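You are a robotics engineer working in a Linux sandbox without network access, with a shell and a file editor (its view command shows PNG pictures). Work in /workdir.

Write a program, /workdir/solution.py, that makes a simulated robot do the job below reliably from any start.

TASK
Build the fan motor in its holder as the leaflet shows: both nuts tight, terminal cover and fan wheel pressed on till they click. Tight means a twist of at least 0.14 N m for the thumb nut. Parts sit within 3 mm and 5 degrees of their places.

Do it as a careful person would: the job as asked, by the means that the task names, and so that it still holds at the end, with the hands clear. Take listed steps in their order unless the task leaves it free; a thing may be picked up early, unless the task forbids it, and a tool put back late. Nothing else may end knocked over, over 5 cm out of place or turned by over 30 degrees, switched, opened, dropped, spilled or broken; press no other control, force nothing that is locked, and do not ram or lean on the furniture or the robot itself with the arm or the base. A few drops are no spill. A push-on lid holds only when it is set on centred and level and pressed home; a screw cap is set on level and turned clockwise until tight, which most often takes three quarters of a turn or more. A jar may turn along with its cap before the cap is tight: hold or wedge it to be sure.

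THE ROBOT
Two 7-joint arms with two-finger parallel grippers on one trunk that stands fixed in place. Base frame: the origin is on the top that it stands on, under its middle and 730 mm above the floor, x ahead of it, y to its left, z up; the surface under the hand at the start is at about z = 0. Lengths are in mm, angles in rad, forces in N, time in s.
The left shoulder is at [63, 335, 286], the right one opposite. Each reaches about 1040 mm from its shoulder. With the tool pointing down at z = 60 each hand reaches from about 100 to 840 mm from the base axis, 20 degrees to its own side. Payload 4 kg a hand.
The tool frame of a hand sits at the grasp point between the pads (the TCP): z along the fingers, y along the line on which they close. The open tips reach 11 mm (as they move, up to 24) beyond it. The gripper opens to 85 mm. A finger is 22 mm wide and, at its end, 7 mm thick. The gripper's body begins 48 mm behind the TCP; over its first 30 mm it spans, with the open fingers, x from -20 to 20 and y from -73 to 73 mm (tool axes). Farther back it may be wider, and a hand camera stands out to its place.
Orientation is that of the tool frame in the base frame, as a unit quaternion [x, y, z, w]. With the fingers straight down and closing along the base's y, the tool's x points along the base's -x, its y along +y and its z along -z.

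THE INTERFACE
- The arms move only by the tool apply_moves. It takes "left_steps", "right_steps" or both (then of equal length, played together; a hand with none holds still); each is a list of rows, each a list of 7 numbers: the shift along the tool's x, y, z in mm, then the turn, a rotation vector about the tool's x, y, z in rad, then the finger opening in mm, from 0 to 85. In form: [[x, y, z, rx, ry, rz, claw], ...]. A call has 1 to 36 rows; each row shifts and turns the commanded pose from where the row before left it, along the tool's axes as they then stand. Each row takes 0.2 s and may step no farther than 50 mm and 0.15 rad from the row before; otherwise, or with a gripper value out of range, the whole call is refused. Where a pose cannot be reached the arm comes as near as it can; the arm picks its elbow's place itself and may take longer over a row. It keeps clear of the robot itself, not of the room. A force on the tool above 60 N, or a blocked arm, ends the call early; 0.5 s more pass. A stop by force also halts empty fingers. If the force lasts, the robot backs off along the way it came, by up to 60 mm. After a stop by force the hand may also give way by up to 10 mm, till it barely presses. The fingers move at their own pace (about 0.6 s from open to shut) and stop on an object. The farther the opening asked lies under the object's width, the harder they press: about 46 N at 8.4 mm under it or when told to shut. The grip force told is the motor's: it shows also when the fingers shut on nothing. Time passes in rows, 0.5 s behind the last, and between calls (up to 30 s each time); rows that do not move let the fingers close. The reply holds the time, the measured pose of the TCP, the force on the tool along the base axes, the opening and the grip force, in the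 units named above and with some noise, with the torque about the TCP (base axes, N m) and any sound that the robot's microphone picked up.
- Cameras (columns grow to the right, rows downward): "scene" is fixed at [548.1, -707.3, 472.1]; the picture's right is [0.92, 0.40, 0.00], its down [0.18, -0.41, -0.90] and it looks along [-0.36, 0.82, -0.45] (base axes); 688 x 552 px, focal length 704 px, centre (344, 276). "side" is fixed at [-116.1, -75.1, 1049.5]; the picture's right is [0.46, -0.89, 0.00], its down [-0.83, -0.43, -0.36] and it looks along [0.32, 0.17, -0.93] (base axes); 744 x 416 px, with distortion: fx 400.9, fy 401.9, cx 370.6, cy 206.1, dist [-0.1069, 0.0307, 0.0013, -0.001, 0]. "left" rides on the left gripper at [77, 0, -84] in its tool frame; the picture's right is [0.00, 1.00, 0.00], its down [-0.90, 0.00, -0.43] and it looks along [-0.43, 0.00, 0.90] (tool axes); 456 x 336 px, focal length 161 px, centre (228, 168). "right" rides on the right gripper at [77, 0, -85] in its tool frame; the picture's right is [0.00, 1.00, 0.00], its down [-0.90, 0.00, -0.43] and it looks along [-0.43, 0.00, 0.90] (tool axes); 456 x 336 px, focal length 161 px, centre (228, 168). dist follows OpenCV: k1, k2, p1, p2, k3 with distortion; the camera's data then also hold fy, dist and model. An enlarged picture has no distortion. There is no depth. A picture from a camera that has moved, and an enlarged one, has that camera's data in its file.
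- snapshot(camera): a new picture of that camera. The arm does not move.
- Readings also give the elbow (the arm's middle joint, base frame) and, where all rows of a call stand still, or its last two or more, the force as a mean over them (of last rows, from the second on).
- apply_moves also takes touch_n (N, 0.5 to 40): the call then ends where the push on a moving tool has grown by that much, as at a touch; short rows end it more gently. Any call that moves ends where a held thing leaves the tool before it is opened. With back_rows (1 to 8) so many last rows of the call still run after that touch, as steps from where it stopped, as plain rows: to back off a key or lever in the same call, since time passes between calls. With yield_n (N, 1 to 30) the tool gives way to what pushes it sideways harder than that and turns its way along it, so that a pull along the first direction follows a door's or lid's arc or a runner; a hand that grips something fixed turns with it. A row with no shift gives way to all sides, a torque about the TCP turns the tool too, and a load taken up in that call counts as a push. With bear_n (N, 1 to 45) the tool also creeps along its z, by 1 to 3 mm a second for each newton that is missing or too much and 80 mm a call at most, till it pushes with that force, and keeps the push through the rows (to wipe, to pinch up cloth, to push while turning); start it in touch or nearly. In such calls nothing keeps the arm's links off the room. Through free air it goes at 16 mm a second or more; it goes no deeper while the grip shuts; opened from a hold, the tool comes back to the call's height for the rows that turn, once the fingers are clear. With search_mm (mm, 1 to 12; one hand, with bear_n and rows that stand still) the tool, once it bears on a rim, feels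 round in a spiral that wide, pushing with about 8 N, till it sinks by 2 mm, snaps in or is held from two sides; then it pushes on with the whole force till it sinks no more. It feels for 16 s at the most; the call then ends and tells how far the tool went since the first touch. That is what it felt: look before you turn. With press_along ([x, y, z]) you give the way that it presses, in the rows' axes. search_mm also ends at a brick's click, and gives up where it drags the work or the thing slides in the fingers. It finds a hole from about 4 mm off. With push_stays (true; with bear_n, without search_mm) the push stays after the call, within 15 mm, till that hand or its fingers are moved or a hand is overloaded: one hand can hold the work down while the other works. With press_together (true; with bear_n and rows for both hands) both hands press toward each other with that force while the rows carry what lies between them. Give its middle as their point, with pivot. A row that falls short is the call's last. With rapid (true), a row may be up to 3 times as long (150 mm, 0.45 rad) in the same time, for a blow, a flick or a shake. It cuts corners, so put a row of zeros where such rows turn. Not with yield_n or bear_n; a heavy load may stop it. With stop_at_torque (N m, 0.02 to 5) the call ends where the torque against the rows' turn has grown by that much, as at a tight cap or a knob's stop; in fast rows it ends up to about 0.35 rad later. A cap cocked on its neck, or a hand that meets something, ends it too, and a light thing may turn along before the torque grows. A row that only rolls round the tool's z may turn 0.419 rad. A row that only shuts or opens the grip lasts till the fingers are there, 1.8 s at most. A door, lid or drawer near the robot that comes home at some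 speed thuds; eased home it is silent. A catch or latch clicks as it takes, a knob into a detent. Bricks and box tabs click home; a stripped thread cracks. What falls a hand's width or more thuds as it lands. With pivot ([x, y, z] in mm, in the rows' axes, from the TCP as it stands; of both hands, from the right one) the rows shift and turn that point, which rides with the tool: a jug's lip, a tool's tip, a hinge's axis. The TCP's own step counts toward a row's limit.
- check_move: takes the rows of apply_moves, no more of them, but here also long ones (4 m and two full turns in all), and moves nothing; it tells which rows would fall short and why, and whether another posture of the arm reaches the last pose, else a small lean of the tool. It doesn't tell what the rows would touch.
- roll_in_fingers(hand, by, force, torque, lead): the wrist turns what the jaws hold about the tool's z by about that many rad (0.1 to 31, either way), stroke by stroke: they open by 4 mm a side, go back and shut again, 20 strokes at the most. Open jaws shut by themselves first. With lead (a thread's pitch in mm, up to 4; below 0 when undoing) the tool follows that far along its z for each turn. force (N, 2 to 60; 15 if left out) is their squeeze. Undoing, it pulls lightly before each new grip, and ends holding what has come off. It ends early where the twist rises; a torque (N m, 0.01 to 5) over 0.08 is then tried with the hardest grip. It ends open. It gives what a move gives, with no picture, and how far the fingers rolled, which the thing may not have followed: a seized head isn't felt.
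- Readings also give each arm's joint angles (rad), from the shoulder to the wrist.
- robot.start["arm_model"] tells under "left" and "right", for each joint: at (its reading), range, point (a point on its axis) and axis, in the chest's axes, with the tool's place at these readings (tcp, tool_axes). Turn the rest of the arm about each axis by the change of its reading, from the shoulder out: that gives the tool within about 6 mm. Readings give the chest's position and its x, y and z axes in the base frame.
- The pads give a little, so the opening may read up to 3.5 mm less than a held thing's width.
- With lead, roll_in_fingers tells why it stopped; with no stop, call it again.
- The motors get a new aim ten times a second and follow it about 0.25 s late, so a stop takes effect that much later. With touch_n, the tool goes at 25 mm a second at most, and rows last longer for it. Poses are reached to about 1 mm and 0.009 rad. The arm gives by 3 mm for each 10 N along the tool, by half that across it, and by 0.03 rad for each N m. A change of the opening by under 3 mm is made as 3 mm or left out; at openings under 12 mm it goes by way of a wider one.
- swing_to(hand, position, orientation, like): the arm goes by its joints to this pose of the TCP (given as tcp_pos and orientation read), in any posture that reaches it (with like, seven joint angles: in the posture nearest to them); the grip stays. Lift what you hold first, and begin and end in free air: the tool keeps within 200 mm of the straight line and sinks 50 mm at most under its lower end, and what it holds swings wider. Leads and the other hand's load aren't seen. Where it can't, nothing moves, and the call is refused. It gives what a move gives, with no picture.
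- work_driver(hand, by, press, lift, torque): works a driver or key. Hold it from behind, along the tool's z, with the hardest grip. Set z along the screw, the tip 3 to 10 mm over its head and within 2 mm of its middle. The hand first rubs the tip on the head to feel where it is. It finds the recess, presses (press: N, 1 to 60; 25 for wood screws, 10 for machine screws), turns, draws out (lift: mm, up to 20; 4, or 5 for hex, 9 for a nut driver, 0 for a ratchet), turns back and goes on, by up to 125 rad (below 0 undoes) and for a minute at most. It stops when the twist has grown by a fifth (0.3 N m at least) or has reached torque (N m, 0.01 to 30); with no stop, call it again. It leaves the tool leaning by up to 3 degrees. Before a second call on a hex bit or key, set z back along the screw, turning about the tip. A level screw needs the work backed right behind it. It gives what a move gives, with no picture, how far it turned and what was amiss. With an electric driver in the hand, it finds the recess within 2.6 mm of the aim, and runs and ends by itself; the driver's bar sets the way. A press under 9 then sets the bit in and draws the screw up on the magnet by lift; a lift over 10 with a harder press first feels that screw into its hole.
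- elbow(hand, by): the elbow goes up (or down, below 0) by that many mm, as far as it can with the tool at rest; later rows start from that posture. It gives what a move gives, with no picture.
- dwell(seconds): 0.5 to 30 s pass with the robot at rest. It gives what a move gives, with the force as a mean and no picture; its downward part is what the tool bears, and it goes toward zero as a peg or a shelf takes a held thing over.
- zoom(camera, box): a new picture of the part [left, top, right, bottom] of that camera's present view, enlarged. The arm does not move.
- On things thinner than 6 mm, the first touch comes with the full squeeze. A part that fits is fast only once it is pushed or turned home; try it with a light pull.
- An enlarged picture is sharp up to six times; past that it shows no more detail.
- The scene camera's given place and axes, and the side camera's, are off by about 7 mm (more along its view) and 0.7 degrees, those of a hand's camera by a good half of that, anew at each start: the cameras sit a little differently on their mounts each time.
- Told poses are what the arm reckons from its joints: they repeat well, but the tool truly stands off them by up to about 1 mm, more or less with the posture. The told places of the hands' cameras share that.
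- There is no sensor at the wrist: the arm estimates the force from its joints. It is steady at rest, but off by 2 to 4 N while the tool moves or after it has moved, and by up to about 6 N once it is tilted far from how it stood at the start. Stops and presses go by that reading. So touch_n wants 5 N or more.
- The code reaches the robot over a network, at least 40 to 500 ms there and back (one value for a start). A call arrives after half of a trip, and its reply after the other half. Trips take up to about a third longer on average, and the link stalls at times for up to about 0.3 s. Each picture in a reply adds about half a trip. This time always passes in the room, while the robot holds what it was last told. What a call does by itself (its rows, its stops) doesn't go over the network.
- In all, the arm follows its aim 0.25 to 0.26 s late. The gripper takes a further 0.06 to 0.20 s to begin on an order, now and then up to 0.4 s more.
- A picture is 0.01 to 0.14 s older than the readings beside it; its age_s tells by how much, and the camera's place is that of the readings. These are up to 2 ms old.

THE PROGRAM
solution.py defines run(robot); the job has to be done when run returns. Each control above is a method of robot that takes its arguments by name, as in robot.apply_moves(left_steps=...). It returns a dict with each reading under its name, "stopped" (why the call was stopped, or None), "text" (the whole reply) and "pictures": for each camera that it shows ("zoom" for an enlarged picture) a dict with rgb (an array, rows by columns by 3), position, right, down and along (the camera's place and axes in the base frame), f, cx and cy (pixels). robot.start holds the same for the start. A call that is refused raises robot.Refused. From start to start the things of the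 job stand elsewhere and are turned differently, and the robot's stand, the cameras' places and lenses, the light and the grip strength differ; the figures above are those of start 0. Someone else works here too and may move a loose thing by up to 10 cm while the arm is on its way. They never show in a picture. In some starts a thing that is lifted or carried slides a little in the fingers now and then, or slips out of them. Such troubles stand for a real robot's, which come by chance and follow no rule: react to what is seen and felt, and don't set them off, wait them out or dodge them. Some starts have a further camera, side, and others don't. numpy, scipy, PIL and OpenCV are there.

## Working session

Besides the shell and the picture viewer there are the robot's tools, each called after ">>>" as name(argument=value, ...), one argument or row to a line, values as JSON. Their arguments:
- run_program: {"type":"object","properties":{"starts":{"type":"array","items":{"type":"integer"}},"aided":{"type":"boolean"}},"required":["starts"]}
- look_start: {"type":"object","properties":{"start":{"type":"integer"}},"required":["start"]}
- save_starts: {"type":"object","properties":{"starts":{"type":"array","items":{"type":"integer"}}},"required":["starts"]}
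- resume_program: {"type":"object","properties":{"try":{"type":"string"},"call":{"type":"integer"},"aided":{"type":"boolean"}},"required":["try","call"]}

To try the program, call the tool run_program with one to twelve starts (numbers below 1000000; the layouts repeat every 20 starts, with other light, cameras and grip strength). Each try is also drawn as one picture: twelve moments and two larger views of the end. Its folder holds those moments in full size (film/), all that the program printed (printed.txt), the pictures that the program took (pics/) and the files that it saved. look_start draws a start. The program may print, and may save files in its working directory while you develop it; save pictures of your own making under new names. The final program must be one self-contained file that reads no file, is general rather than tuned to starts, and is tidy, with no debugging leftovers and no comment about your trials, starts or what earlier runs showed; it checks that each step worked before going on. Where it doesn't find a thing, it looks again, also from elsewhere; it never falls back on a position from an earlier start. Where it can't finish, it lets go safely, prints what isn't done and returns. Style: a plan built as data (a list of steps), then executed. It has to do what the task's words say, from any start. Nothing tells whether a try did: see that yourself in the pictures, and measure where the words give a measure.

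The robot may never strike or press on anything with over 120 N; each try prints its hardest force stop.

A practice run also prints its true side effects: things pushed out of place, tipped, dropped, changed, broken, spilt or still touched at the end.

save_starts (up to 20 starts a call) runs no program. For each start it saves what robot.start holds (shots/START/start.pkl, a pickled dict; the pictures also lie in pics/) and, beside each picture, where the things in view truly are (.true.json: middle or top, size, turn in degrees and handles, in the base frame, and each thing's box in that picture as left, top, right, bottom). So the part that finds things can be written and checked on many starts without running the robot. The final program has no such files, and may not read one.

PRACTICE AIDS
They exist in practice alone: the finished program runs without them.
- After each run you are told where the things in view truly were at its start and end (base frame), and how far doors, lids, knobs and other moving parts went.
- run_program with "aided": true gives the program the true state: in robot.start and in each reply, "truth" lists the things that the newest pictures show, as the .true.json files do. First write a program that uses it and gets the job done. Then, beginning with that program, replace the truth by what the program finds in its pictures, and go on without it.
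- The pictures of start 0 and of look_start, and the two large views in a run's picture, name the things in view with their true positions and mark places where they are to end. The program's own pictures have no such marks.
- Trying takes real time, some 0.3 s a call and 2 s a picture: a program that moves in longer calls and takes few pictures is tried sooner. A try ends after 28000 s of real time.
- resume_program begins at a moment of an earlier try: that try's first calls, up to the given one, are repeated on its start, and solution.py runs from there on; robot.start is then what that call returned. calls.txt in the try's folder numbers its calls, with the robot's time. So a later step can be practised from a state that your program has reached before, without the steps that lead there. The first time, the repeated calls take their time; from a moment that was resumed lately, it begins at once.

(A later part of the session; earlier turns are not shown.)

>>> run_program(
  starts=[22,25,26,27,28,29,30,31,32,33,34,35],
  aided=true,
)

```text
start 22: the program ran to its end; ended at 1105 s after 520 calls; force stops 0; side effects: none; picture: runs/022_start22/film.png
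truly, at the start (base frame, mm): rubber bush middle [191.0, 164.0, 6.0], turned 39.0 degrees; blue spacer middle [277.0, -99.0, 10.0], turned -140.0 degrees; rubber bush middle [298.0, 255.0, 6.0], turned 124.0 degrees; blue spacer middle [318.0, -57.0, 10.0], turned 156.0 degrees; grey bearing bridge middle [311.0, 374.0, 7.0], turned 146.0 degrees; stator middle [434.0, 245.0, 15.0], turned -127.0 degrees; rotor middle [297.0, 211.0, 38.0], turned -168.0 degrees; orange thrust collar middle [208.0, -166.0, 4.0], turned 25.0 degrees; gold bearing strap middle [188.0, -285.0, 6.0], turned -34.0 degrees; thumb nut middle [259.0, 105.0, 10.0], turned -149.0 degrees; thumb nut middle [187.0, -33.0, 10.0], turned 25.0 degrees; terminal cover middle [504.0, -51.0, 7.0], turned -146.0 degrees; fan wheel middle [449.0, -232.0, 24.0], turned 57.0 degrees; fan bracket middle [354.0, 60.0, 49.0], turned -90.0 degrees; leaflet middle [654.0, 131.0, 133.0], turned -87.0 degrees; fuse carton middle [639.0, -260.0, 18.0], turned -84.0 degrees
truly, at the end (base frame, mm): rubber bush middle [339.0, 87.0, 20.0], turned 158.0 degrees; blue spacer middle [339.0, 32.0, 63.0], turned -118.0 degrees; rubber bush middle [338.0, 32.0, 20.0], turned 111.0 degrees; blue spacer middle [339.0, 88.0, 63.0], turned 161.0 degrees; grey bearing bridge middle [338.0, 60.0, 33.0], turned 90.0 degrees; stator middle [358.0, 59.0, 55.0], turned -90.0 degrees; rotor middle [339.0, 60.0, 62.0], turned 162.0 degrees; orange thrust collar middle [339.0, 60.0, 68.0], turned 68.0 degrees; gold bearing strap middle [339.0, 60.0, 78.0], turned -91.0 degrees; thumb nut middle [338.0, 32.0, 91.0], turned -102.0 degrees; thumb nut middle [338.0, 88.0, 91.0], turned -4.0 degrees; terminal cover middle [385.0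, 59.0, 70.0], turned -91.0 degrees; fan wheel middle [339.0, 63.0, 111.0], turned 90.0 degrees
[233] slide on collar: stopped in row 3 (left hand): the held thing left the tool; the commanded pose is now the measured one

start 25: the program ran to its end; ended at 1415 s after 647 calls; force stops 0; side effects: none; picture: runs/022_start25/film.png
truly, at the start (base frame, mm): rubber bush middle [157.0, -47.0, 6.0], turned -90.0 degrees; blue spacer middle [147.0, 66.0, 10.0], turned -58.0 degrees; rubber bush middle [154.0, -94.0, 6.0], turned -4.0 degrees; blue spacer middle [80.0, -204.0, 10.0], turned 124.0 degrees; grey bearing bridge middle [151.0, 267.0, 7.0], turned -138.0 degrees; stator middle [348.0, 232.0, 15.0], turned 113.0 degrees; rotor middle [82.0, 66.0, 38.0], turned -161.0 degrees; orange thrust collar middle [87.0, -68.0, 4.0], turned -146.0 degrees; gold bearing strap middle [71.0, -148.0, 6.0], turned -25.0 degrees; thumb nut middle [470.0, -187.0, 10.0], turned -39.0 degrees; thumb nut middle [14.0, -212.0, 10.0], turned -84.0 degrees; terminal cover middle [218.0, -72.0, 7.0], turned -30.0 degrees; fan wheel middle [295.0, -167.0, 24.0], turned -84.0 degrees; leaflet middle [561.0, 105.0, 133.0], turned -84.0 degrees; fan bracket middle [254.0, 60.0, 49.0], turned -90.0 degrees; leaflet middle [528.0, -580.0, 133.0], turned -90.0 degrees
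truly, at the end (base frame, mm): rubber bush middle [240.0, 89.0, 20.0], turned -73.0 degrees; blue spacer middle [239.0, 88.0, 63.0], turned -73.0 degrees; rubber bush middle [239.0, 33.0, 20.0], turned 30.0 degrees; blue spacer middle [239.0, 33.0, 63.0], turned 155.0 degrees; grey bearing bridge middle [239.0, 61.0, 33.0], turned -91.0 degrees; stator middle [258.0, 60.0, 55.0], turned -91.0 degrees; rotor middle [239.0, 61.0, 62.0], turned -130.0 degrees; orange thrust collar middle [239.0, 61.0, 68.0], turned 48.0 degrees; gold bearing strap middle [239.0, 61.0, 78.0], turned 89.0 degrees; thumb nut middle [239.0, 88.0, 91.0], turned -173.0 degrees; thumb nut middle [239.0, 32.0, 91.0], turned -82.0 degrees; terminal cover middle [285.0, 60.0, 70.0], turned -91.0 degrees; fan wheel middle [243.0, 62.0, 111.0], turned 15.0 degrees
[94] slide on bush: the fingers missed the bush
[333] slide on nut: stopped (right hand): the held thing left the tool; the commanded pose is now the measured one
[560] slide on fan: stopped (right hand): the held thing left the tool; the commanded pose is now the measured one

start 26: the program ran to its end; ended at 2035 s after 778 calls; force stops 0; side effects: none; picture: runs/022_start26/film.png
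truly, at the start (base frame, mm): rubber bush middle [263.0, -193.0, 6.0], turned 14.0 degrees; blue spacer middle [141.0, -223.0, 10.0], turned -28.0 degrees; rubber bush middle [201.0, -136.0, 6.0], turned -7.0 degrees; blue spacer middle [394.0, 119.0, 10.0], turned -179.0 degrees; grey bearing bridge middle [480.0, 266.0, 7.0], turned -19.0 degrees; stator middle [281.0, 339.0, 15.0], turned 63.0 degrees; rotor middle [115.0, 261.0, 38.0], turned 17.0 degrees; orange thrust collar middle [274.0, -94.0, 4.0], turned 155.0 degrees; gold bearing strap middle [160.0, 182.0, 6.0], turned -109.0 degrees; thumb nut middle [190.0, 28.0, 10.0], turned -176.0 degrees; thumb nut middle [197.0, -242.0, 10.0], turned -83.0 degrees; terminal cover middle [180.0, -61.0, 7.0], turned -97.0 degrees; fan wheel middle [441.0, -289.0, 24.0], turned -70.0 degrees; fuse carton middle [639.0, -310.0, 18.0], turned -84.0 degrees; leaflet middle [674.0, -22.0, 133.0], turned -93.0 degrees; fan bracket middle [354.0, 10.0, 49.0], turned -90.0 degrees
truly, at the end (base frame, mm): rubber bush middle [361.0, -29.0, 21.0], turned 60.0 degrees; blue spacer middle [141.0, -223.0, 10.0], turned -28.0 degrees; rubber bush middle [340.0, 37.0, 20.0], turned 21.0 degrees; blue spacer middle [394.0, 119.0, 10.0], turned -179.0 degrees; grey bearing bridge middle [480.0, 266.0, 7.0], turned -19.0 degrees; stator middle [281.0, 339.0, 15.0], turned 63.0 degrees; rotor middle [115.0, 261.0, 38.0], turned 17.0 degrees; orange thrust collar middle [274.0, -94.0, 4.0], turned 155.0 degrees; gold bearing strap middle [160.0, 182.0, 6.0], turned -109.0 degrees; thumb nut middle [190.0, 28.0, 10.0], turned -176.0 degrees; thumb nut middle [197.0, -242.0, 10.0], turned -83.0 degrees; terminal cover middle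 [180.0, -61.0, 7.0], turned -97.0 degrees; fan wheel middle [441.0, -289.0, 24.0], turned -70.0 degrees
[100] slide on bush: stopped (left hand): the held thing left the tool; the commanded pose is now the measured one
[212] slide on bush: the bush is not where it was seen
[325] slide on bush: the bush is not where it was seen
[432] slide on bush: no bush is in sight
[543] slide on bush: the bush is not where it was seen
[662] slide on bush: the bush is not where it was seen
[775] slide on bush: the bush is not where it was seen
[775] slide on bush failed 7 times. Not done: slide on bush, slide on bridge, slide on stator, slide on rotor, slide on spacer, slide on spacer, slide on collar, slide on strap, slide on nut, screw tight nu

start 27: the program ran to its end; ended at 3407 s after 1228 calls; force stops 0; side effects: none; picture: runs/022_start27/film.png
truly, at the start (base frame, mm): rubber bush middle [449.0, -132.0, 6.0], turned -141.0 degrees; blue spacer middle [371.0, 113.0, 10.0], turned 87.0 degrees; rubber bush middle [293.0, 224.0, 6.0], turned -135.0 degrees; blue spacer middle [251.0, 21.0, 10.0], turned 69.0 degrees; grey bearing bridge middle [467.0, 88.0, 7.0], turned 106.0 degrees; stator middle [55.0, 219.0, 15.0], turned -5.0 degrees; rotor middle [367.0, 168.0, 38.0], turned 165.0 degrees; orange thrust collar middle [214.0, 9.0, 4.0], turned 174.0 degrees; gold bearing strap middle [390.0, -141.0, 6.0], turned 53.0 degrees; thumb nut middle [485.0, -28.0, 10.0], turned 28.0 degrees; thumb nut middle [497.0, -132.0, 10.0], turned -90.0 degrees; terminal cover middle [218.0, 58.0, 7.0], turned -50.0 degrees; fan wheel middle [84.0, -185.0, 24.0], turned 166.0 degrees; fan bracket middle [354.0, 10.0, 49.0], turned -90.0 degrees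; leaflet middle [641.0, 9.0, 133.0], turned -89.0 degrees; fuse carton middle [639.0, -310.0, 18.0], turned -84.0 degrees
truly, at the end (base frame, mm): rubber bush middle [388.0, -16.0, 20.0], turned -78.0 degrees; blue spacer middle [371.0, 113.0, 10.0], turned 87.0 degrees; rubber bush middle [339.0, 38.0, 20.0], turned -119.0 degrees; blue spacer middle [251.0, 21.0, 10.0], turned 69.0 degrees; grey bearing bridge middle [467.0, 88.0, 7.0], turned 106.0 degrees; stator middle [55.0, 219.0, 15.0], turned -5.0 degrees; rotor middle [367.0, 168.0, 38.0], turned 165.0 degrees; orange thrust collar middle [214.0, 9.0, 4.0], turned 174.0 degrees; gold bearing strap middle [390.0, -141.0, 6.0], turned 53.0 degrees; thumb nut middle [485.0, -28.0, 10.0], turned 28.0 degrees; thumb nut middle [497.0, -132.0, 10.0], turned -90.0 degrees; terminal cover middle [218.0, 58.0, 7.0], turned -50.0 degrees; fan wheel middle [84.0, -185.0, 24.0], turned 166.0 degrees
[77] slide on bush: stopped (right hand): the held thing left the tool; the commanded pose is now the measured one
[166] slide on bush: the bush is not where it was seen
[288] slide on bush: the bush is not where it was seen
[422] slide on bush: the bush is not where it was seen
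[563] slide on bush: no bush is in sight
[666] slide on bush: no bush is in sight
[787] slide on bush: the bush is not where it was seen
[894] slide on bush: no bush is in sight
[1001] slide on bush: no bush is in sight
[1108] slide on bush: no bush is in sight
[1226] slide on bush: the bush is not where it was seen
[1226] slide on bush failed 7 times. Not done: slide on bush, slide on bridge, slide on stator, slide on rotor, slide on spacer, slide on spacer, slide on collar, slide on strap, slide on nut, screw tight nu

start 28: the program ran to its end; ended at 2276 s after 874 calls; force stops 0; side effects: none; picture: runs/022_start28/film.png
truly, at the start (base frame, mm): rubber bush middle [358.0, 266.0, 6.0], turned 140.0 degrees; blue spacer middle [281.0, -128.0, 10.0], turned 159.0 degrees; rubber bush middle [290.0, 285.0, 6.0], turned -38.0 degrees; blue spacer middle [311.0, -1.0, 10.0], turned 125.0 degrees; grey bearing bridge middle [161.0, 365.0, 7.0], turned 40.0 degrees; stator middle [453.0, -13.0, 15.0], turned 75.0 degrees; rotor middle [459.0, 278.0, 38.0], turned 32.0 degrees; orange thrust collar middle [479.0, 193.0, 4.0], turned -103.0 degrees; gold bearing strap middle [159.0, 80.0, 6.0], turned -38.0 degrees; thumb nut middle [203.0, 234.0, 10.0], turned -119.0 degrees; thumb nut middle [113.0, -72.0, 10.0], turned -102.0 degrees; terminal cover middle [258.0, -12.0, 7.0], turned 162.0 degrees; fan wheel middle [458.0, -189.0, 24.0], turned 76.0 degrees; fan bracket middle [354.0, 110.0, 49.0], turned -90.0 degrees; roller carton middle [639.0, 460.0, 28.0], turned -97.0 degrees; leaflet middle [626.0, 144.0, 133.0], turned -92.0 degrees
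truly, at the end (base frame, mm): rubber bush middle [340.0, 138.0, 20.0], turned -175.0 degrees; blue spacer middle [339.0, 83.0, 63.0], turned -170.0 degrees; rubber bush middle [339.0, 82.0, 20.0], turned -113.0 degrees; blue spacer middle [339.0, 138.0, 63.0], turned 140.0 degrees; grey bearing bridge middle [339.0, 111.0, 33.0], turned 89.0 degrees; stator middle [358.0, 110.0, 55.0], turned -90.0 degrees; rotor middle [339.0, 111.0, 62.0], turned 36.0 degrees; orange thrust collar middle [338.0, 111.0, 68.0], turned -114.0 degrees; gold bearing strap middle [339.0, 111.0, 78.0], turned 90.0 degrees; thumb nut middle [339.0, 82.0, 91.0], turned -23.0 degrees; thumb nut middle [339.0, 138.0, 91.0], turned -53.0 degrees; terminal cover middle [385.0, 110.0, 70.0], turned -90.0 degrees; fan wheel middle [337.0, 114.0, 111.0], turned 116.0 degrees
[144] slide on bridge: stopped in row 3 (left hand): the held thing left the tool; the commanded pose is now the measured one
[197] slide on bridge: the fingers missed the bridge
[352] slide on spacer: stopped (right hand): the held thing left the tool; the commanded pose is now the measured one
[409] slide on spacer: stopped (left hand): the held thing left the tool; the commanded pose is now the measured one
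[638] screw tight nut: the nut is not tight yet
[732] slide on cover: stopped (right hand): the held thing left the tool; the commanded pose is now the measured one

start 29: the program ran to its end; ended at 3349 s after 1272 calls; force stops 0; side effects: none; picture: runs/022_start29/film.png
truly, at the start (base frame, mm): rubber bush middle [180.0, 133.0, 6.0], turned -149.0 degrees; blue spacer middle [435.0, 137.0, 10.0], turned -168.0 degrees; rubber bush middle [365.0, 309.0, 6.0], turned -11.0 degrees; blue spacer middle [428.0, 92.0, 10.0], turned 36.0 degrees; grey bearing bridge middle [170.0, 0.0, 7.0], turned 32.0 degrees; stator middle [385.0, 216.0, 15.0], turned 169.0 degrees; rotor middle [225.0, 311.0, 38.0], turned -50.0 degrees; orange thrust collar middle [257.0, 176.0, 4.0], turned -179.0 degrees; gold bearing strap middle [46.0, -241.0, 6.0], turned -162.0 degrees; thumb nut middle [301.0, 195.0, 10.0], turned -100.0 degrees; thumb nut middle [324.0, -64.0, 10.0], turned 162.0 degrees; terminal cover middle [382.0, -117.0, 7.0], turned 103.0 degrees; fan wheel middle [325.0, -230.0, 24.0], turned 41.0 degrees; leaflet middle [582.0, 37.0, 133.0], turned -85.0 degrees; fan bracket middle [304.0, 60.0, 49.0], turned -90.0 degrees; roller carton middle [589.0, 410.0, 28.0], turned -97.0 degrees
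truly, at the end (base frame, mm): rubber bush middle [290.0, 89.0, 32.0], turned -24.0 degrees; blue spacer middle [435.0, 137.0, 10.0], turned -168.0 degrees; rubber bush middle [282.0, 100.0, 20.0], turned -77.0 degrees; blue spacer middle [428.0, 92.0, 10.0], turned 36.0 degrees; grey bearing bridge middle [170.0, 0.0, 7.0], turned 32.0 degrees; stator middle [385.0, 216.0, 15.0], turned 169.0 degrees; rotor middle [225.0, 311.0, 38.0], turned -50.0 degrees; orange thrust collar middle [257.0, 176.0, 4.0], turned -179.0 degrees; gold bearing strap middle [46.0, -241.0, 6.0], turned -162.0 degrees; thumb nut middle [301.0, 195.0, 10.0], turned -100.0 degrees; thumb nut middle [324.0, -64.0, 10.0], turned 162.0 degrees; terminal cover middle [382.0, -117.0, 7.0], turned 103.0 degrees; fan wheel middle [325.0, -230.0, 24.0], turned 41.0 degrees
[106] slide on bush: the bush does not show at its seat
[200] slide on bush: the bush is not where it was seen
[328] slide on bush: the bush is not where it was seen
[456] slide on bush: the bush is not where it was seen
[600] slide on bush: no bush is in sight
[714] slide on bush: the bush is not where it was seen
[827] slide on bush: the bush is not where it was seen
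[935] slide on bush: no bush is in sight
[1042] slide on bush: no bush is in sight
[1149] slide on bush: no bush is in sight
[1270] slide on bush: the bush is not where it was seen
[1270] slide on bush failed 7 times. Not done: slide on bush, slide on bridge, slide on stator, slide on rotor, slide on spacer, slide on spacer, slide on collar, slide on strap, slide on nut, screw tight nu

start 30: the program ran to its end; ended at 1296 s after 534 calls; force stops 0; side effects: none; picture: runs/022_start30/film.png
truly, at the start (base frame, mm): rubber bush middle [327.0, 224.0, 6.0], turned -124.0 degrees; blue spacer middle [137.0, -177.0, 10.0], turned -90.0 degrees; rubber bush middle [355.0, 355.0, 6.0], turned -118.0 degrees; blue spacer middle [321.0, -100.0, 10.0], turned -117.0 degrees; grey bearing bridge middle [498.0, 95.0, 7.0], turned -89.0 degrees; stator middle [454.0, 228.0, 15.0], turned -80.0 degrees; rotor middle [218.0, 226.0, 38.0], turned 160.0 degrees; orange thrust collar middle [494.0, -142.0, 4.0], turned 16.0 degrees; gold bearing strap middle [218.0, -229.0, 6.0], turned 135.0 degrees; thumb nut middle [283.0, -171.0, 10.0], turned -88.0 degrees; thumb nut middle [213.0, -4.0, 10.0], turned 77.0 degrees; terminal cover middle [260.0, -122.0, 7.0], turned -95.0 degrees; fan wheel middle [420.0, -253.0, 24.0], turned 79.0 degrees; fuse carton middle [639.0, -310.0, 18.0], turned -84.0 degrees; blue microswitch middle [418.0, -425.0, 6.0], turned -82.0 degrees; fan bracket middle [354.0, 10.0, 49.0], turned -90.0 degrees
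truly, at the end (base frame, mm): rubber bush middle [338.0, -18.0, 20.0], turned -113.0 degrees; blue spacer middle [338.0, -18.0, 63.0], turned -62.0 degrees; rubber bush middle [339.0, 38.0, 20.0], turned -178.0 degrees; blue spacer middle [339.0, 38.0, 63.0], turned -103.0 degrees; grey bearing bridge middle [339.0, 10.0, 33.0], turned -91.0 degrees; stator middle [357.0, 10.0, 55.0], turned -90.0 degrees; rotor middle [339.0, 10.0, 62.0], turned -65.0 degrees; orange thrust collar middle [339.0, 10.0, 68.0], turned -32.0 degrees; gold bearing strap middle [339.0, 10.0, 78.0], turned 90.0 degrees; thumb nut middle [339.0, -18.0, 91.0], turned -25.0 degrees; thumb nut middle [339.0, 38.0, 91.0], turned 58.0 degrees; terminal cover middle [384.0, 10.0, 70.0], turned -91.0 degrees; fan wheel middle [337.0, 14.0, 111.0], turned 117.0 degrees
[229] slide on collar: the fingers missed the collar
[443] screw tight nut: the nut is not tight yet

start 31: the program ran to its end; ended at 1044 s after 482 calls; force stops 0; side effects: none; picture: runs/022_start31/film.png
truly, at the start (base frame, mm): rubber bush middle [259.0, 112.0, 6.0], turned -71.0 degrees; blue spacer middle [37.0, -229.0, 10.0], turned 172.0 degrees; rubber bush middle [338.0, 88.0, 6.0], turned 61.0 degrees; blue spacer middle [355.0, -150.0, 10.0], turned 67.0 degrees; grey bearing bridge middle [104.0, 183.0, 7.0], turned -178.0 degrees; stator middle [458.0, 138.0, 15.0], turned 26.0 degrees; rotor middle [544.0, 217.0, 38.0], turned 10.0 degrees; orange thrust collar middle [421.0, -189.0, 4.0], turned 104.0 degrees; gold bearing strap middle [479.0, 4.0, 6.0], turned -132.0 degrees; thumb nut middle [185.0, -107.0, 10.0], turned -102.0 degrees; thumb nut middle [224.0, -56.0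, 10.0], turned 70.0 degrees; terminal cover middle [442.0, -153.0, 7.0], turned 82.0 degrees; fan wheel middle [334.0, -327.0, 24.0], turned 155.0 degrees; blue microswitch middle [418.0, -475.0, 6.0], turned -82.0 degrees; fuse carton middle [639.0, -360.0, 18.0], turned -84.0 degrees; fan bracket middle [354.0, -40.0, 49.0], turned -90.0 degrees
truly, at the end (base frame, mm): rubber bush middle [338.0, -68.0, 20.0], turned -68.0 degrees; blue spacer middle [338.0, -68.0, 63.0], turned -143.0 degrees; rubber bush middle [339.0, -12.0, 20.0], turned 30.0 degrees; blue spacer middle [338.0, -12.0, 63.0], turned 145.0 degrees; grey bearing bridge middle [339.0, -41.0, 33.0], turned -90.0 degrees; stator middle [358.0, -41.0, 55.0], turned -90.0 degrees; rotor middle [339.0, -41.0, 62.0], turned -94.0 degrees; orange thrust collar middle [338.0, -41.0, 68.0], turned 117.0 degrees; gold bearing strap middle [338.0, -40.0, 78.0], turned 90.0 degrees; thumb nut middle [338.0, -69.0, 91.0], turned -119.0 degrees; thumb nut middle [338.0, -13.0, 91.0], turned 53.0 degrees; terminal cover middle [385.0, -41.0, 70.0], turned 91.0 degrees; fan wheel middle [335.0, -41.0, 111.0], turned -171.0 degrees

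start 32: the program ran to its end; ended at 1739 s after 751 calls; force stops 0; side effects: none; picture: runs/022_start32/film.png
truly, at the start (base frame, mm): rubber bush middle [279.0, 203.0, 6.0], turned -176.0 degrees; blue spacer middle [403.0, -209.0, 10.0], turned 41.0 degrees; rubber bush middle [425.0, -106.0, 6.0], turned -142.0 degrees; blue spacer middle [198.0, -324.0, 10.0], turned 118.0 degrees; grey bearing bridge middle [197.0, 293.0, 7.0], turned -63.0 degrees; stator middle [128.0, -39.0, 15.0], turned -140.0 degrees; rotor middle [477.0, 201.0, 38.0], turned 3.0 degrees; orange thrust collar middle [277.0, 128.0, 4.0], turned 174.0 degrees; gold bearing strap middle [226.0, 49.0, 6.0], turned 102.0 degrees; thumb nut middle [368.0, 183.0, 10.0], turned 110.0 degrees; thumb nut middle [373.0, -160.0, 10.0], turned 7.0 degrees; terminal cover middle [226.0, -24.0, 7.0], turned 17.0 degrees; fan wheel middle [182.0, -192.0, 24.0], turned -120.0 degrees; roller carton middle [639.0, 360.0, 28.0], turned -97.0 degrees; leaflet middle [645.0, 19.0, 133.0], turned -81.0 degrees; fuse carton middle [639.0, -310.0, 18.0], turned -84.0 degrees
truly, at the end (base frame, mm): rubber bush middle [339.0, -18.0, 20.0], turned 165.0 degrees; blue spacer middle [339.0, 38.0, 63.0], turned -156.0 degrees; rubber bush middle [340.0, 38.0, 20.0], turned -68.0 degrees; blue spacer middle [339.0, -17.0, 63.0], turned 68.0 degrees; stator middle [357.0, 10.0, 55.0], turned -90.0 degrees; rotor middle [339.0, 10.0, 62.0], turned -57.0 degrees; orange thrust collar middle [339.0, 10.0, 68.0], turned 156.0 degrees; gold bearing strap middle [339.0, 10.0, 78.0], turned 90.0 degrees; thumb nut middle [339.0, -18.0, 91.0], turned 154.0 degrees; thumb nut middle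 [339.0, 38.0, 91.0], turned 9.0 degrees; terminal cover middle [384.0, 10.0, 70.0], turned -90.0 degrees; fan wheel middle [339.0, 6.0, 111.0], turned -86.0 degrees
[142] slide on stator: the fingers missed the stator
[203] slide on stator: stopped (left hand): the held thing left the tool; the commanded pose is now the measured one
[407] slide on nut: the nut does not show at its seat

start 33: the program ran to its end; ended at 1975 s after 812 calls; force stops 0; side effects: none; picture: runs/022_start33/film.png
truly, at the start (base frame, mm): rubber bush middle [378.0, 241.0, 6.0], turned -155.0 degrees; blue spacer middle [171.0, 126.0, 10.0], turned -48.0 degrees; rubber bush middle [178.0, -2.0, 6.0], turned 149.0 degrees; blue spacer middle [266.0, 81.0, 10.0], turned 2.0 degrees; grey bearing bridge middle [449.0, 161.0, 7.0], turned -38.0 degrees; stator middle [154.0, 231.0, 15.0], turned -23.0 degrees; rotor middle [478.0, -52.0, 38.0], turned -139.0 degrees; orange thrust collar middle [348.0, -249.0, 4.0], turned -83.0 degrees; gold bearing strap middle [307.0, -209.0, 6.0], turned -84.0 degrees; thumb nut middle [197.0, -325.0, 10.0], turned -77.0 degrees; thumb nut middle [395.0, -232.0, 10.0], turned 104.0 degrees; terminal cover middle [215.0, -89.0, 7.0], turned -17.0 degrees; fan wheel middle [413.0, -377.0, 24.0], turned -164.0 degrees; leaflet middle [651.0, -94.0, 133.0], turned -83.0 degrees; fuse carton middle [639.0, -410.0, 18.0], turned -84.0 degrees; fan bracket middle [354.0, -90.0, 49.0], turned -90.0 degrees
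truly, at the end (base frame, mm): rubber bush middle [335.0, -106.0, 20.0], turned 157.0 degrees; blue spacer middle [171.0, 126.0, 10.0], turned -48.0 degrees; rubber bush middle [338.0, -62.0, 20.0], turned 114.0 degrees; blue spacer middle [266.0, 81.0, 10.0], turned 2.0 degrees; grey bearing bridge middle [449.0, 161.0, 7.0], turned -38.0 degrees; stator middle [154.0, 231.0, 15.0], turned -23.0 degrees; rotor middle [478.0, -52.0, 38.0], turned -139.0 degrees; orange thrust collar middle [348.0, -249.0, 4.0], turned -83.0 degrees; gold bearing strap middle [307.0, -209.0, 6.0], turned -84.0 degrees; thumb nut middle [197.0, -325.0, 10.0], turned -77.0 degrees; thumb nut middle [395.0, -232.0, 10.0], turned 104.0 degrees; terminal cover middle [215.0, -89.0, 7.0], turned -17.0 degrees; fan wheel middle [413.0, -377.0, 24.0], turned -164.0 degrees
[110] slide on bush: the bush does not show at its seat
[228] slide on bush: the bush is not where it was seen
[345] slide on bush: the bush is not where it was seen
[453] slide on bush: no bush is in sight
[574] slide on bush: the bush is not where it was seen
[692] slide on bush: the bush is not where it was seen
[810] slide on bush: the bush is not where it was seen
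[810] slide on bush failed 7 times. Not done: slide on bush, slide on bridge, slide on stator, slide on rotor, slide on spacer, slide on spacer, slide on collar, slide on strap, slide on nut, screw tight nu

start 34: the program ran to its end; ended at 1030 s after 462 calls; force stops 0; side effects: none; picture: runs/022_start34/film.png
truly, at the start (base frame, mm): rubber bush middle [269.0, 116.0, 6.0], turned 50.0 degrees; blue spacer middle [351.0, 161.0, 10.0], turned -138.0 degrees; rubber bush middle [229.0, -20.0, 6.0], turned -35.0 degrees; blue spacer middle [152.0, -76.0, 10.0], turned -131.0 degrees; grey bearing bridge middle [121.0, 197.0, 7.0], turned 102.0 degrees; stator middle [454.0, 175.0, 15.0], turned 56.0 degrees; rotor middle [230.0, 177.0, 38.0], turned -163.0 degrees; orange thrust collar middle [101.0, -226.0, 4.0], turned -121.0 degrees; gold bearing strap middle [193.0, 55.0, 6.0], turned 53.0 degrees; thumb nut middle [318.0, -130.0, 10.0], turned -143.0 degrees; thumb nut middle [215.0, -210.0, 10.0], turned 136.0 degrees; terminal cover middle [127.0, 39.0, 7.0], turned -31.0 degrees; fan wheel middle [360.0, -262.0, 24.0], turned 72.0 degrees; fan bracket middle [354.0, 10.0, 49.0], turned -90.0 degrees; leaflet middle [651.0, -13.0, 133.0], turned -88.0 degrees; blue microswitch middle [418.0, -425.0, 6.0], turned -82.0 degrees
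truly, at the end (base frame, mm): rubber bush middle [339.0, -17.0, 20.0], turned 52.0 degrees; blue spacer middle [339.0, 38.0, 63.0], turned -154.0 degrees; rubber bush middle [339.0, 38.0, 20.0], turned -21.0 degrees; blue spacer middle [340.0, -17.0, 63.0], turned -114.0 degrees; grey bearing bridge middle [340.0, 10.0, 33.0], turned -90.0 degrees; stator middle [358.0, 10.0, 55.0], turned -90.0 degrees; rotor middle [339.0, 11.0, 62.0], turned -16.0 degrees; orange thrust collar middle [339.0, 11.0, 68.0], turned 29.0 degrees; gold bearing strap middle [339.0, 11.0, 78.0], turned 91.0 degrees; thumb nut middle [339.0, 39.0, 91.0], turned -164.0 degrees; thumb nut middle [339.0, -17.0, 91.0], turned 116.0 degrees; terminal cover middle [385.0, 11.0, 70.0], turned -90.0 degrees; fan wheel middle [339.0, 14.0, 111.0], turned 102.0 degrees

start 35: the program ran to its end; ended at 1544 s after 652 calls; force stops 0; side effects: none; picture: runs/022_start35/film.png
truly, at the start (base frame, mm): rubber bush middle [309.0, 208.0, 6.0], turned -150.0 degrees; blue spacer middle [104.0, 85.0, 10.0], turned -177.0 degrees; rubber bush middle [445.0, 66.0, 6.0], turned -57.0 degrees; blue spacer middle [387.0, -11.0, 10.0], turned -96.0 degrees; grey bearing bridge middle [390.0, 241.0, 7.0], turned -180.0 degrees; stator middle [118.0, 184.0, 15.0], turned -107.0 degrees; rotor middle [244.0, 179.0, 38.0], turned 115.0 degrees; orange thrust collar middle [232.0, -302.0, 4.0], turned -39.0 degrees; gold bearing strap middle [158.0, 76.0, 6.0], turned -84.0 degrees; thumb nut middle [347.0, -156.0, 10.0], turned -43.0 degrees; thumb nut middle [326.0, -229.0, 10.0], turned -35.0 degrees; terminal cover middle [407.0, -96.0, 7.0], turned -152.0 degrees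; fan wheel middle [195.0, -154.0, 24.0], turned -108.0 degrees; leaflet middle [589.0, 100.0, 133.0], turned -93.0 degrees; fuse carton middle [589.0, -260.0, 18.0], turned -84.0 degrees; lamp carton middle [694.0, -260.0, 48.0], turned -90.0 degrees
truly, at the end (base frame, mm): rubber bush middle [289.0, 32.0, 20.0], turned -157.0 degrees; blue spacer middle [289.0, 88.0, 63.0], turned 166.0 degrees; rubber bush middle [289.0, 88.0, 20.0], turned -104.0 degrees; blue spacer middle [289.0, 32.0, 63.0], turned 11.0 degrees; grey bearing bridge middle [289.0, 59.0, 33.0], turned 90.0 degrees; stator middle [308.0, 60.0, 55.0], turned -90.0 degrees; rotor middle [289.0, 60.0, 62.0], turned -168.0 degrees; orange thrust collar middle [289.0, 59.0, 68.0], turned -127.0 degrees; gold bearing strap middle [289.0, 60.0, 78.0], turned 90.0 degrees; thumb nut middle [289.0, 32.0, 91.0], turned 57.0 degrees; thumb nut middle [289.0, 88.0, 91.0], turned 126.0 degrees; terminal cover middle [335.0, 60.0, 70.0], turned -89.0 degrees; fan wheel middle [288.0, 56.0, 111.0], turned -98.0 degrees
[255] slide on strap: stopped in row 3 (right hand): the held thing left the tool; the commanded pose is now the measured one
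[335] slide on nut: stopped (right hand): the held thing left the tool; the commanded pose is now the measured one
[503]   REFUSED swing_to it found no way there; nothing moved
```

```bash
cd /workdir; ls; wc -l src/*.py; ls runs | tail -15
```

```text
build.py
pics
runs
shots
solution.py
src
start0
tmp
   74 src/a_geometry.py
  215 src/b_shapes.py
  202 src/c_vision.py
  127 src/d_arms.py
  139 src/e_hands.py
  166 src/f_bench.py
  252 src/g_find.py
  241 src/h_work.py
  283 src/i_build.py
 1699 total
020_start24
020_start25
021_start25
022_start22
022_start25
022_start26
022_start27
022_start28
022_start29
022_start30
022_start31
022_start32
022_start33
022_start34
022_start35
```

```bash
cd /workdir; cat src/i_build.py
```

```text
# ---------------------------------------------------------------- building the motor

NUT_PITCH = 0.8
NUT_TORQUE = 0.25
ATTEMPTS = 7


@dataclass
class Step:
    """What to do, with which part, where its foot ends in the bracket's frame, and at what height it enters."""
    action: str
    kind: str = ""
    seat: tuple = ()
    entry: float = STUD_TOP

    def __str__(self):
        return f"{self.action.replace('_', ' ')} {self.kind}".strip()


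class Builder(Carrier):
    """The actions of the plan. Each raises Trouble unless it finds that it has worked."""

    def carry_out(self, step):
        self.tried, self.delivered = [], False
        for self.attempt in range(ATTEMPTS):
            try:
                if self.attempt:
                    self.let_go()
                return getattr(self, step.action)(step)
            except Trouble as trouble:
                print(f"{step}: {trouble}")
        raise Trouble(f"{step} failed {ATTEMPTS} times")

    def watch_motor(self, hand, blinds=(), close=()):
        """Finds the motor anew as this hand sees it from where it is, past the shapes in `blinds`."""
        views = [hand.look(moved(self.motor, SHAPES["bracket"].corners * (1, 1, 0.8) + (0, 0, PLATE)), 4), *close]
        for view in views:
            view.blinds += blinds
        motor, built = self.motor, self.assembly()

        def sight(view, shape, pose):
            others = [other for other in built if other[1] is not pose]
            return view, shape, others, lambda values: inverse(view.camera) @ motor @ twist(values) @ inverse(motor) @ pose

        fit = fit_edges([sight(view, *solid) for view in views for solid in built], (2, 2, 1, 0, 0, 0.015),
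                        (12, 8, 5, 3, 2, 1.5, 1.5))
        if fit.support < 0.2 or abs(motor[2, 3] + fit.values[2]) > 2.5:
            raise Trouble("the bracket does not show in its holder")
        self.motor = motor @ twist(fit.values)

    def stand_over(self, seat, height):
        """Brings the handier hand upright over a point of the motor. Returns it and its yaw on the motor."""
        options = []
        for hand, yaw in itertools.product(self.hands, SIDES):
            tool = self.motor @ shift(*seat[:2], height) @ pointing_down(yaw)
            joints = self.posture(hand, tool, 30)
            if joints is not None:
                cost = np.abs(joints - hand.joints).max() + 10 * max(0, abs(joints[6]) - 1.6)
                options.append((cost + distance(tool, hand.tool) / 100, hand, yaw, tool, joints))
        if not options:
            raise Trouble("no hand gets over the motor")
        _, hand, yaw, tool, joints = min(options, key=lambda option: option[0])
        hand.go(claw=30, rest=1)
        self.travel(hand, tool, joints)
        hand.go(rest=2)
        return hand, yaw

    def height_on_motor(self, hand, kind, place, highest):
        """How far the part shows above a place in the bracket's frame, or None if it is not seen over it."""
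        shape = SHAPES[kind]
        self.watch_motor(hand, [(shape, self.motor @ place)])
        pose = self.motor @ place
        others = [solid for solid in self.assembly() if distance(solid[1], pose) > 7 or solid[0] is not shape]
        view = hand.look(moved(pose, np.vstack([shape.corners, shape.corners + (0, 0, highest)])), 6)
        yaws = np.arange(0, MARKS[kind].period, 0.04) if kind == "fan" else [0]
        sigmas = (0.4, 0.4, 2, 0.01, 0.01, 0.02 * bool(MARKS[kind].period))
        best, height = 0.46, None
        for model, lowest in itertools.product((shape, GRIPPED_SHAPES[kind]), np.arange(0, highest, 9)):
            poses = [pose @ standing(0, 0, yaw, z) for z in np.arange(lowest, min(lowest + 9, highest + 1)) for yaw in yaws]
            fit = refit([view], model, search_edges(view, view.edges(model, poses[0], others), poses, 2.0), sigmas, others)
            score = likeness(view, kind, fit, others, on_mat=False)
            if score > best:
                best, height = score, fit.pose[2, 3] - pose[2, 3]
        return height

    # -- sliding a part on

    def grasp_for(self, step, things):
        seat = self.motor @ shift(*step.seat)
        repeat = MARKS[step.kind].period

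        def goals(tool):
            if repeat >= np.pi:
                return [seat @ turn(z=yaw) for yaw in np.arange(0, 6, repeat)]
            return [seat @ turn(z=yaw - np.arctan2(-tool[1, 0], -tool[0, 0])) for yaw in SIDES]

        leans = ALL_LEANS if step.kind == "rotor" else SLIGHT_LEANS
        grasps = [self.best_grasp(thing, goals, leans, self.top + 12 - step.seat[2])
                  for thing in things if thing.pose[2, 2] > 0.8]
        return min(filter(None, grasps), key=lambda grasp: grasp.cost, default=None)

    def fetch(self, step):
        """A grasp by which a part on the table can be put on. If none lies well, one is rearranged first."""
        for moves in range(6):
            things = [thing for thing in self.loose if thing.kind == step.kind]
            if not things:
                raise Trouble(f"no {step.kind} is in sight")
            for thing in things:
                if self.attempt or moves or thing.pose[2, 2] < 0.99:
                    self.inspect(thing)
            grasp = self.grasp_for(step, things)
            if grasp:
                return grasp
            self.rearrange(things[-1])
        return None

    def lower(self, hand, step, place):
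        """Lines the held part up over its place and lowers it, feeling for the hole if it stops short."""
        part = hand.holding

        def tool(height):
            return self.motor @ shift(z=height - step.seat[2]) @ place @ inverse(part.pose)

        def foot():
            return (inverse(self.motor) @ hand.tool @ part.pose)[2, 3]

        hand.rise(tool(self.top + 10)[2, 3])
        hand.glide(tool(self.top + 12), step=10, rest=3)
        close = hand.look(moved(hand.tool @ part.pose, np.vstack([part.shape.corners, (0, 0, -20)])), 6)
        self.watch_held(hand, close)
        self.watch_motor(hand, [(part.shape, close.tool @ part.pose)], [close])
        hand.glide(tool(self.top + 6), tool(step.entry + 4), step=5, rest=2, touch_n=15)
        hand.go(tool(step.seat[2] - 6), step=1.5, touch_n=12)
        for _ in range(2):
            if foot() > step.seat[2] + 2 and hand.grips:
                hand.go(rest=3, bear_n=14, search_mm=3, press_along=(-hand.aim[2, :3]).tolist())
        return foot() < max(step.seat[2] + 2, step.entry - 8) or not hand.grips

    def slide_on(self, step):
        """Puts a part on. After a mishap it may be on its seat already, hang above it, or lie anywhere."""
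        place, height = shift(*step.seat), None
        if self.delivered or self.attempt > 1:
            hand, _ = self.stand_over(step.seat, 190)
            height = self.height_on_motor(hand, step.kind, place, step.entry - step.seat[2] + 3)
        if height is None:
            if self.attempt:
                self.find_parts()
            grasp = self.fetch(step)
        elif height > 3:
            self.loose = [thing for thing in self.loose if thing.corners[:, 2].min() < PLATE]
            self.loose.append(Thing(step.kind, self.motor @ shift(z=height) @ place))
            grasp = self.grasp_for(step, self.loose[-1:])
        else:
            return self.fitted.append(Thing(step.kind, place))
        if grasp is None:
            raise Trouble(f"no grasp on the {step.kind} fits the motor")
        self.pick(grasp)
        hand, place = grasp.hand, inverse(self.motor) @ grasp.goal
        for other in self.hands:
            other.sounds = ""
        self.travel(hand, shift(z=self.top + 12 - step.seat[2]) @ grasp.goal @ inverse(hand.holding.pose), grasp.goal_posture)
        self.delivered = True
        if not any(self.lower(hand, step, place) for _ in range(3)):
            raise Trouble(f"the {step.kind} does not go on")
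        hand.holding = None
        hand.go(claw=grasp.grip.width + 8, rest=2)
        hand.rise(max(self.top, step.seat[2] + grasp.thing.shape.height) + 45)
        hand.go(rest=2)
        height = self.height_on_motor(hand, step.kind, place, 6)
        if height is None or height > 3:
            raise Trouble(f"the {step.kind} does not show at its seat")
        self.fitted.append(Thing(step.kind, place))

    # -- fastening

    def strokes(self, hand, count, squeeze, sink):
        """Turns the nut between the fingers, in strokes short enough to keep them off the shaft."""
        opened, shut = 28.0, GRIPS["nut"][0].width - squeeze
        rows = [[0, 0, 0, 0, 0, -0.34, opened]] * 5 + [[0, 0, sink, 0, 0, 0, shut]] + [[0, 0, 0, 0, 0, 0.34, shut]] * 5
        rows += [[0, 0, 0, 0, 0, 0, shut], [0, 0, 0, 0, 0, 0, opened]]
        for _ in range(count):
            stopped = hand.call("apply_moves", **{hand.side + "_steps": rows})["stopped"]
            hand.aim = hand.tool if stopped else hand.aim @ shift(z=sink)
            if stopped:
                raise Trouble(stopped)

    def screw_tight(self, step):
        nut, grip = self.fitted[-1], GRIPS["nut"][0]
        hand, yaw = self.stand_over(step.seat, self.top + 45)
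        height = self.height_on_motor(hand, "nut", shift(*step.seat), 8)
        if height is None:
            raise Trouble("the nut does not show on its stud")
        tool = self.motor @ shift(*step.seat) @ shift(z=max(height, 0)) @ grip.tool(yaw, 0)
        hand.glide(shift(z=15) @ tool, claw=28, step=15)
        hand.glide(tool, step=3, touch_n=12)
        hand.glide(tool @ turn(z=0.85))
        count = int(max(height, 0) / NUT_PITCH * 2 * np.pi / 1.7) + 3
        self.strokes(hand, count, 3, max(height, 0) / count)
        self.strokes(hand, 2, 6, 0)
        hand.glide(hand.aim @ turn(z=-1.25), rest=1)
        reply = hand.call("roll_in_fingers", hand=hand.side, by=0.8, force=15, torque=NUT_TORQUE)
        hand.aim, hand.claw = hand.tool, hand.opening
        hand.rise(self.top + 45)
        hand.go(rest=2)
        height = self.height_on_motor(hand, "nut", shift(*step.seat), 8)
        if "rose to the torque" not in reply["text"] or height is None or height > 2:
            raise Trouble("the nut is not tight yet")
        nut.pose = shift(*step.seat)

    def press_home(self, step):
        """Presses the part with the shut finger tips, harder and harder, till it clicks."""
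        part = self.fitted[-1]

        def clicked():
            return any("snap" in hand.sounds for hand in self.hands)

        if not clicked():
            hand, yaw = self.stand_over(step.seat, self.top + 45)
            self.watch_motor(hand)
            tool = self.motor @ shift(*step.seat) @ shift(z=part.shape.height + tip_reach(0)) @ pointing_down(yaw)
            hand.go(claw=0, rest=3)
            if hand.opening > 3:
                raise Trouble("the fingers do not shut")
            hand.glide(shift(z=12) @ tool, step=8)
            hand.go(shift(z=-4) @ tool, step=1, touch_n=8)
            for force in (22, 30, 38, 45):
                if not clicked():
                    hand.go(rest=6, bear_n=force)
            if not clicked():
                hand.go(shift(z=-3) @ hand.aim, step=1, rest=3)
            hand.rise(self.top + 45)
        if not clicked():
            raise Trouble(f"the {step.kind} has not clicked")
        part.pose[2, 3] = step.seat[2]

    def check_motor(self, step):
        """Checks that the finished motor stands in its holder."""
        self.watch_motor(self.stand_over((-45, 0), self.top + 60)[0])

    def withdraw(self):
        self.let_go()
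        for hand in self.hands:
            self.park(hand)


# ---------------------------------------------------------------- the plan

PLAN = [
    Step("find_bracket"),
    Step("find_parts"),
    Step("slide_on", "bush", (-STUD, 0, PLATE)),
    Step("slide_on", "bush", (STUD, 0, PLATE)),
    Step("slide_on", "bridge", (0, 0, 26)),
    Step("slide_on", "stator", (0, 0, 40)),
    Step("slide_on", "rotor", (0, 0, 24), entry=40),
    Step("slide_on", "spacer", (-STUD, 0, 54)),
    Step("slide_on", "spacer", (STUD, 0, 54)),
    Step("slide_on", "collar", (0, 0, 64), entry=100),
    Step("slide_on", "strap", (0, 0, 73), entry=100),
    Step("slide_on", "nut", (-STUD, 0, 86)),
    Step("screw_tight", "nut", (-STUD, 0, 81)),
    Step("slide_on", "nut", (STUD, 0, 86)),
    Step("screw_tight", "nut", (STUD, 0, 81)),
    Step("slide_on", "cover", (0, TERMINAL, 64), entry=70),
    Step("press_home", "cover", (0, TERMINAL, 63)),
    Step("slide_on", "fan", (0, 0, 88.5), entry=100),
    Step("press_home", "fan", (0, 0, 87)),
    Step("check_motor"),
]


def run(robot):
    builder = Builder(robot, [step.kind for step in PLAN if step.action == "slide_on"])
    for index, step in enumerate(PLAN):
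        try:
            builder.carry_out(step)
        except Trouble as trouble:
            print(f"{trouble}. Not done:", ", ".join(map(str, PLAN[index:])))
            break
    try:
        builder.withdraw()
    except Trouble as trouble:
        print(f"The hands are not parked: {trouble}")
```

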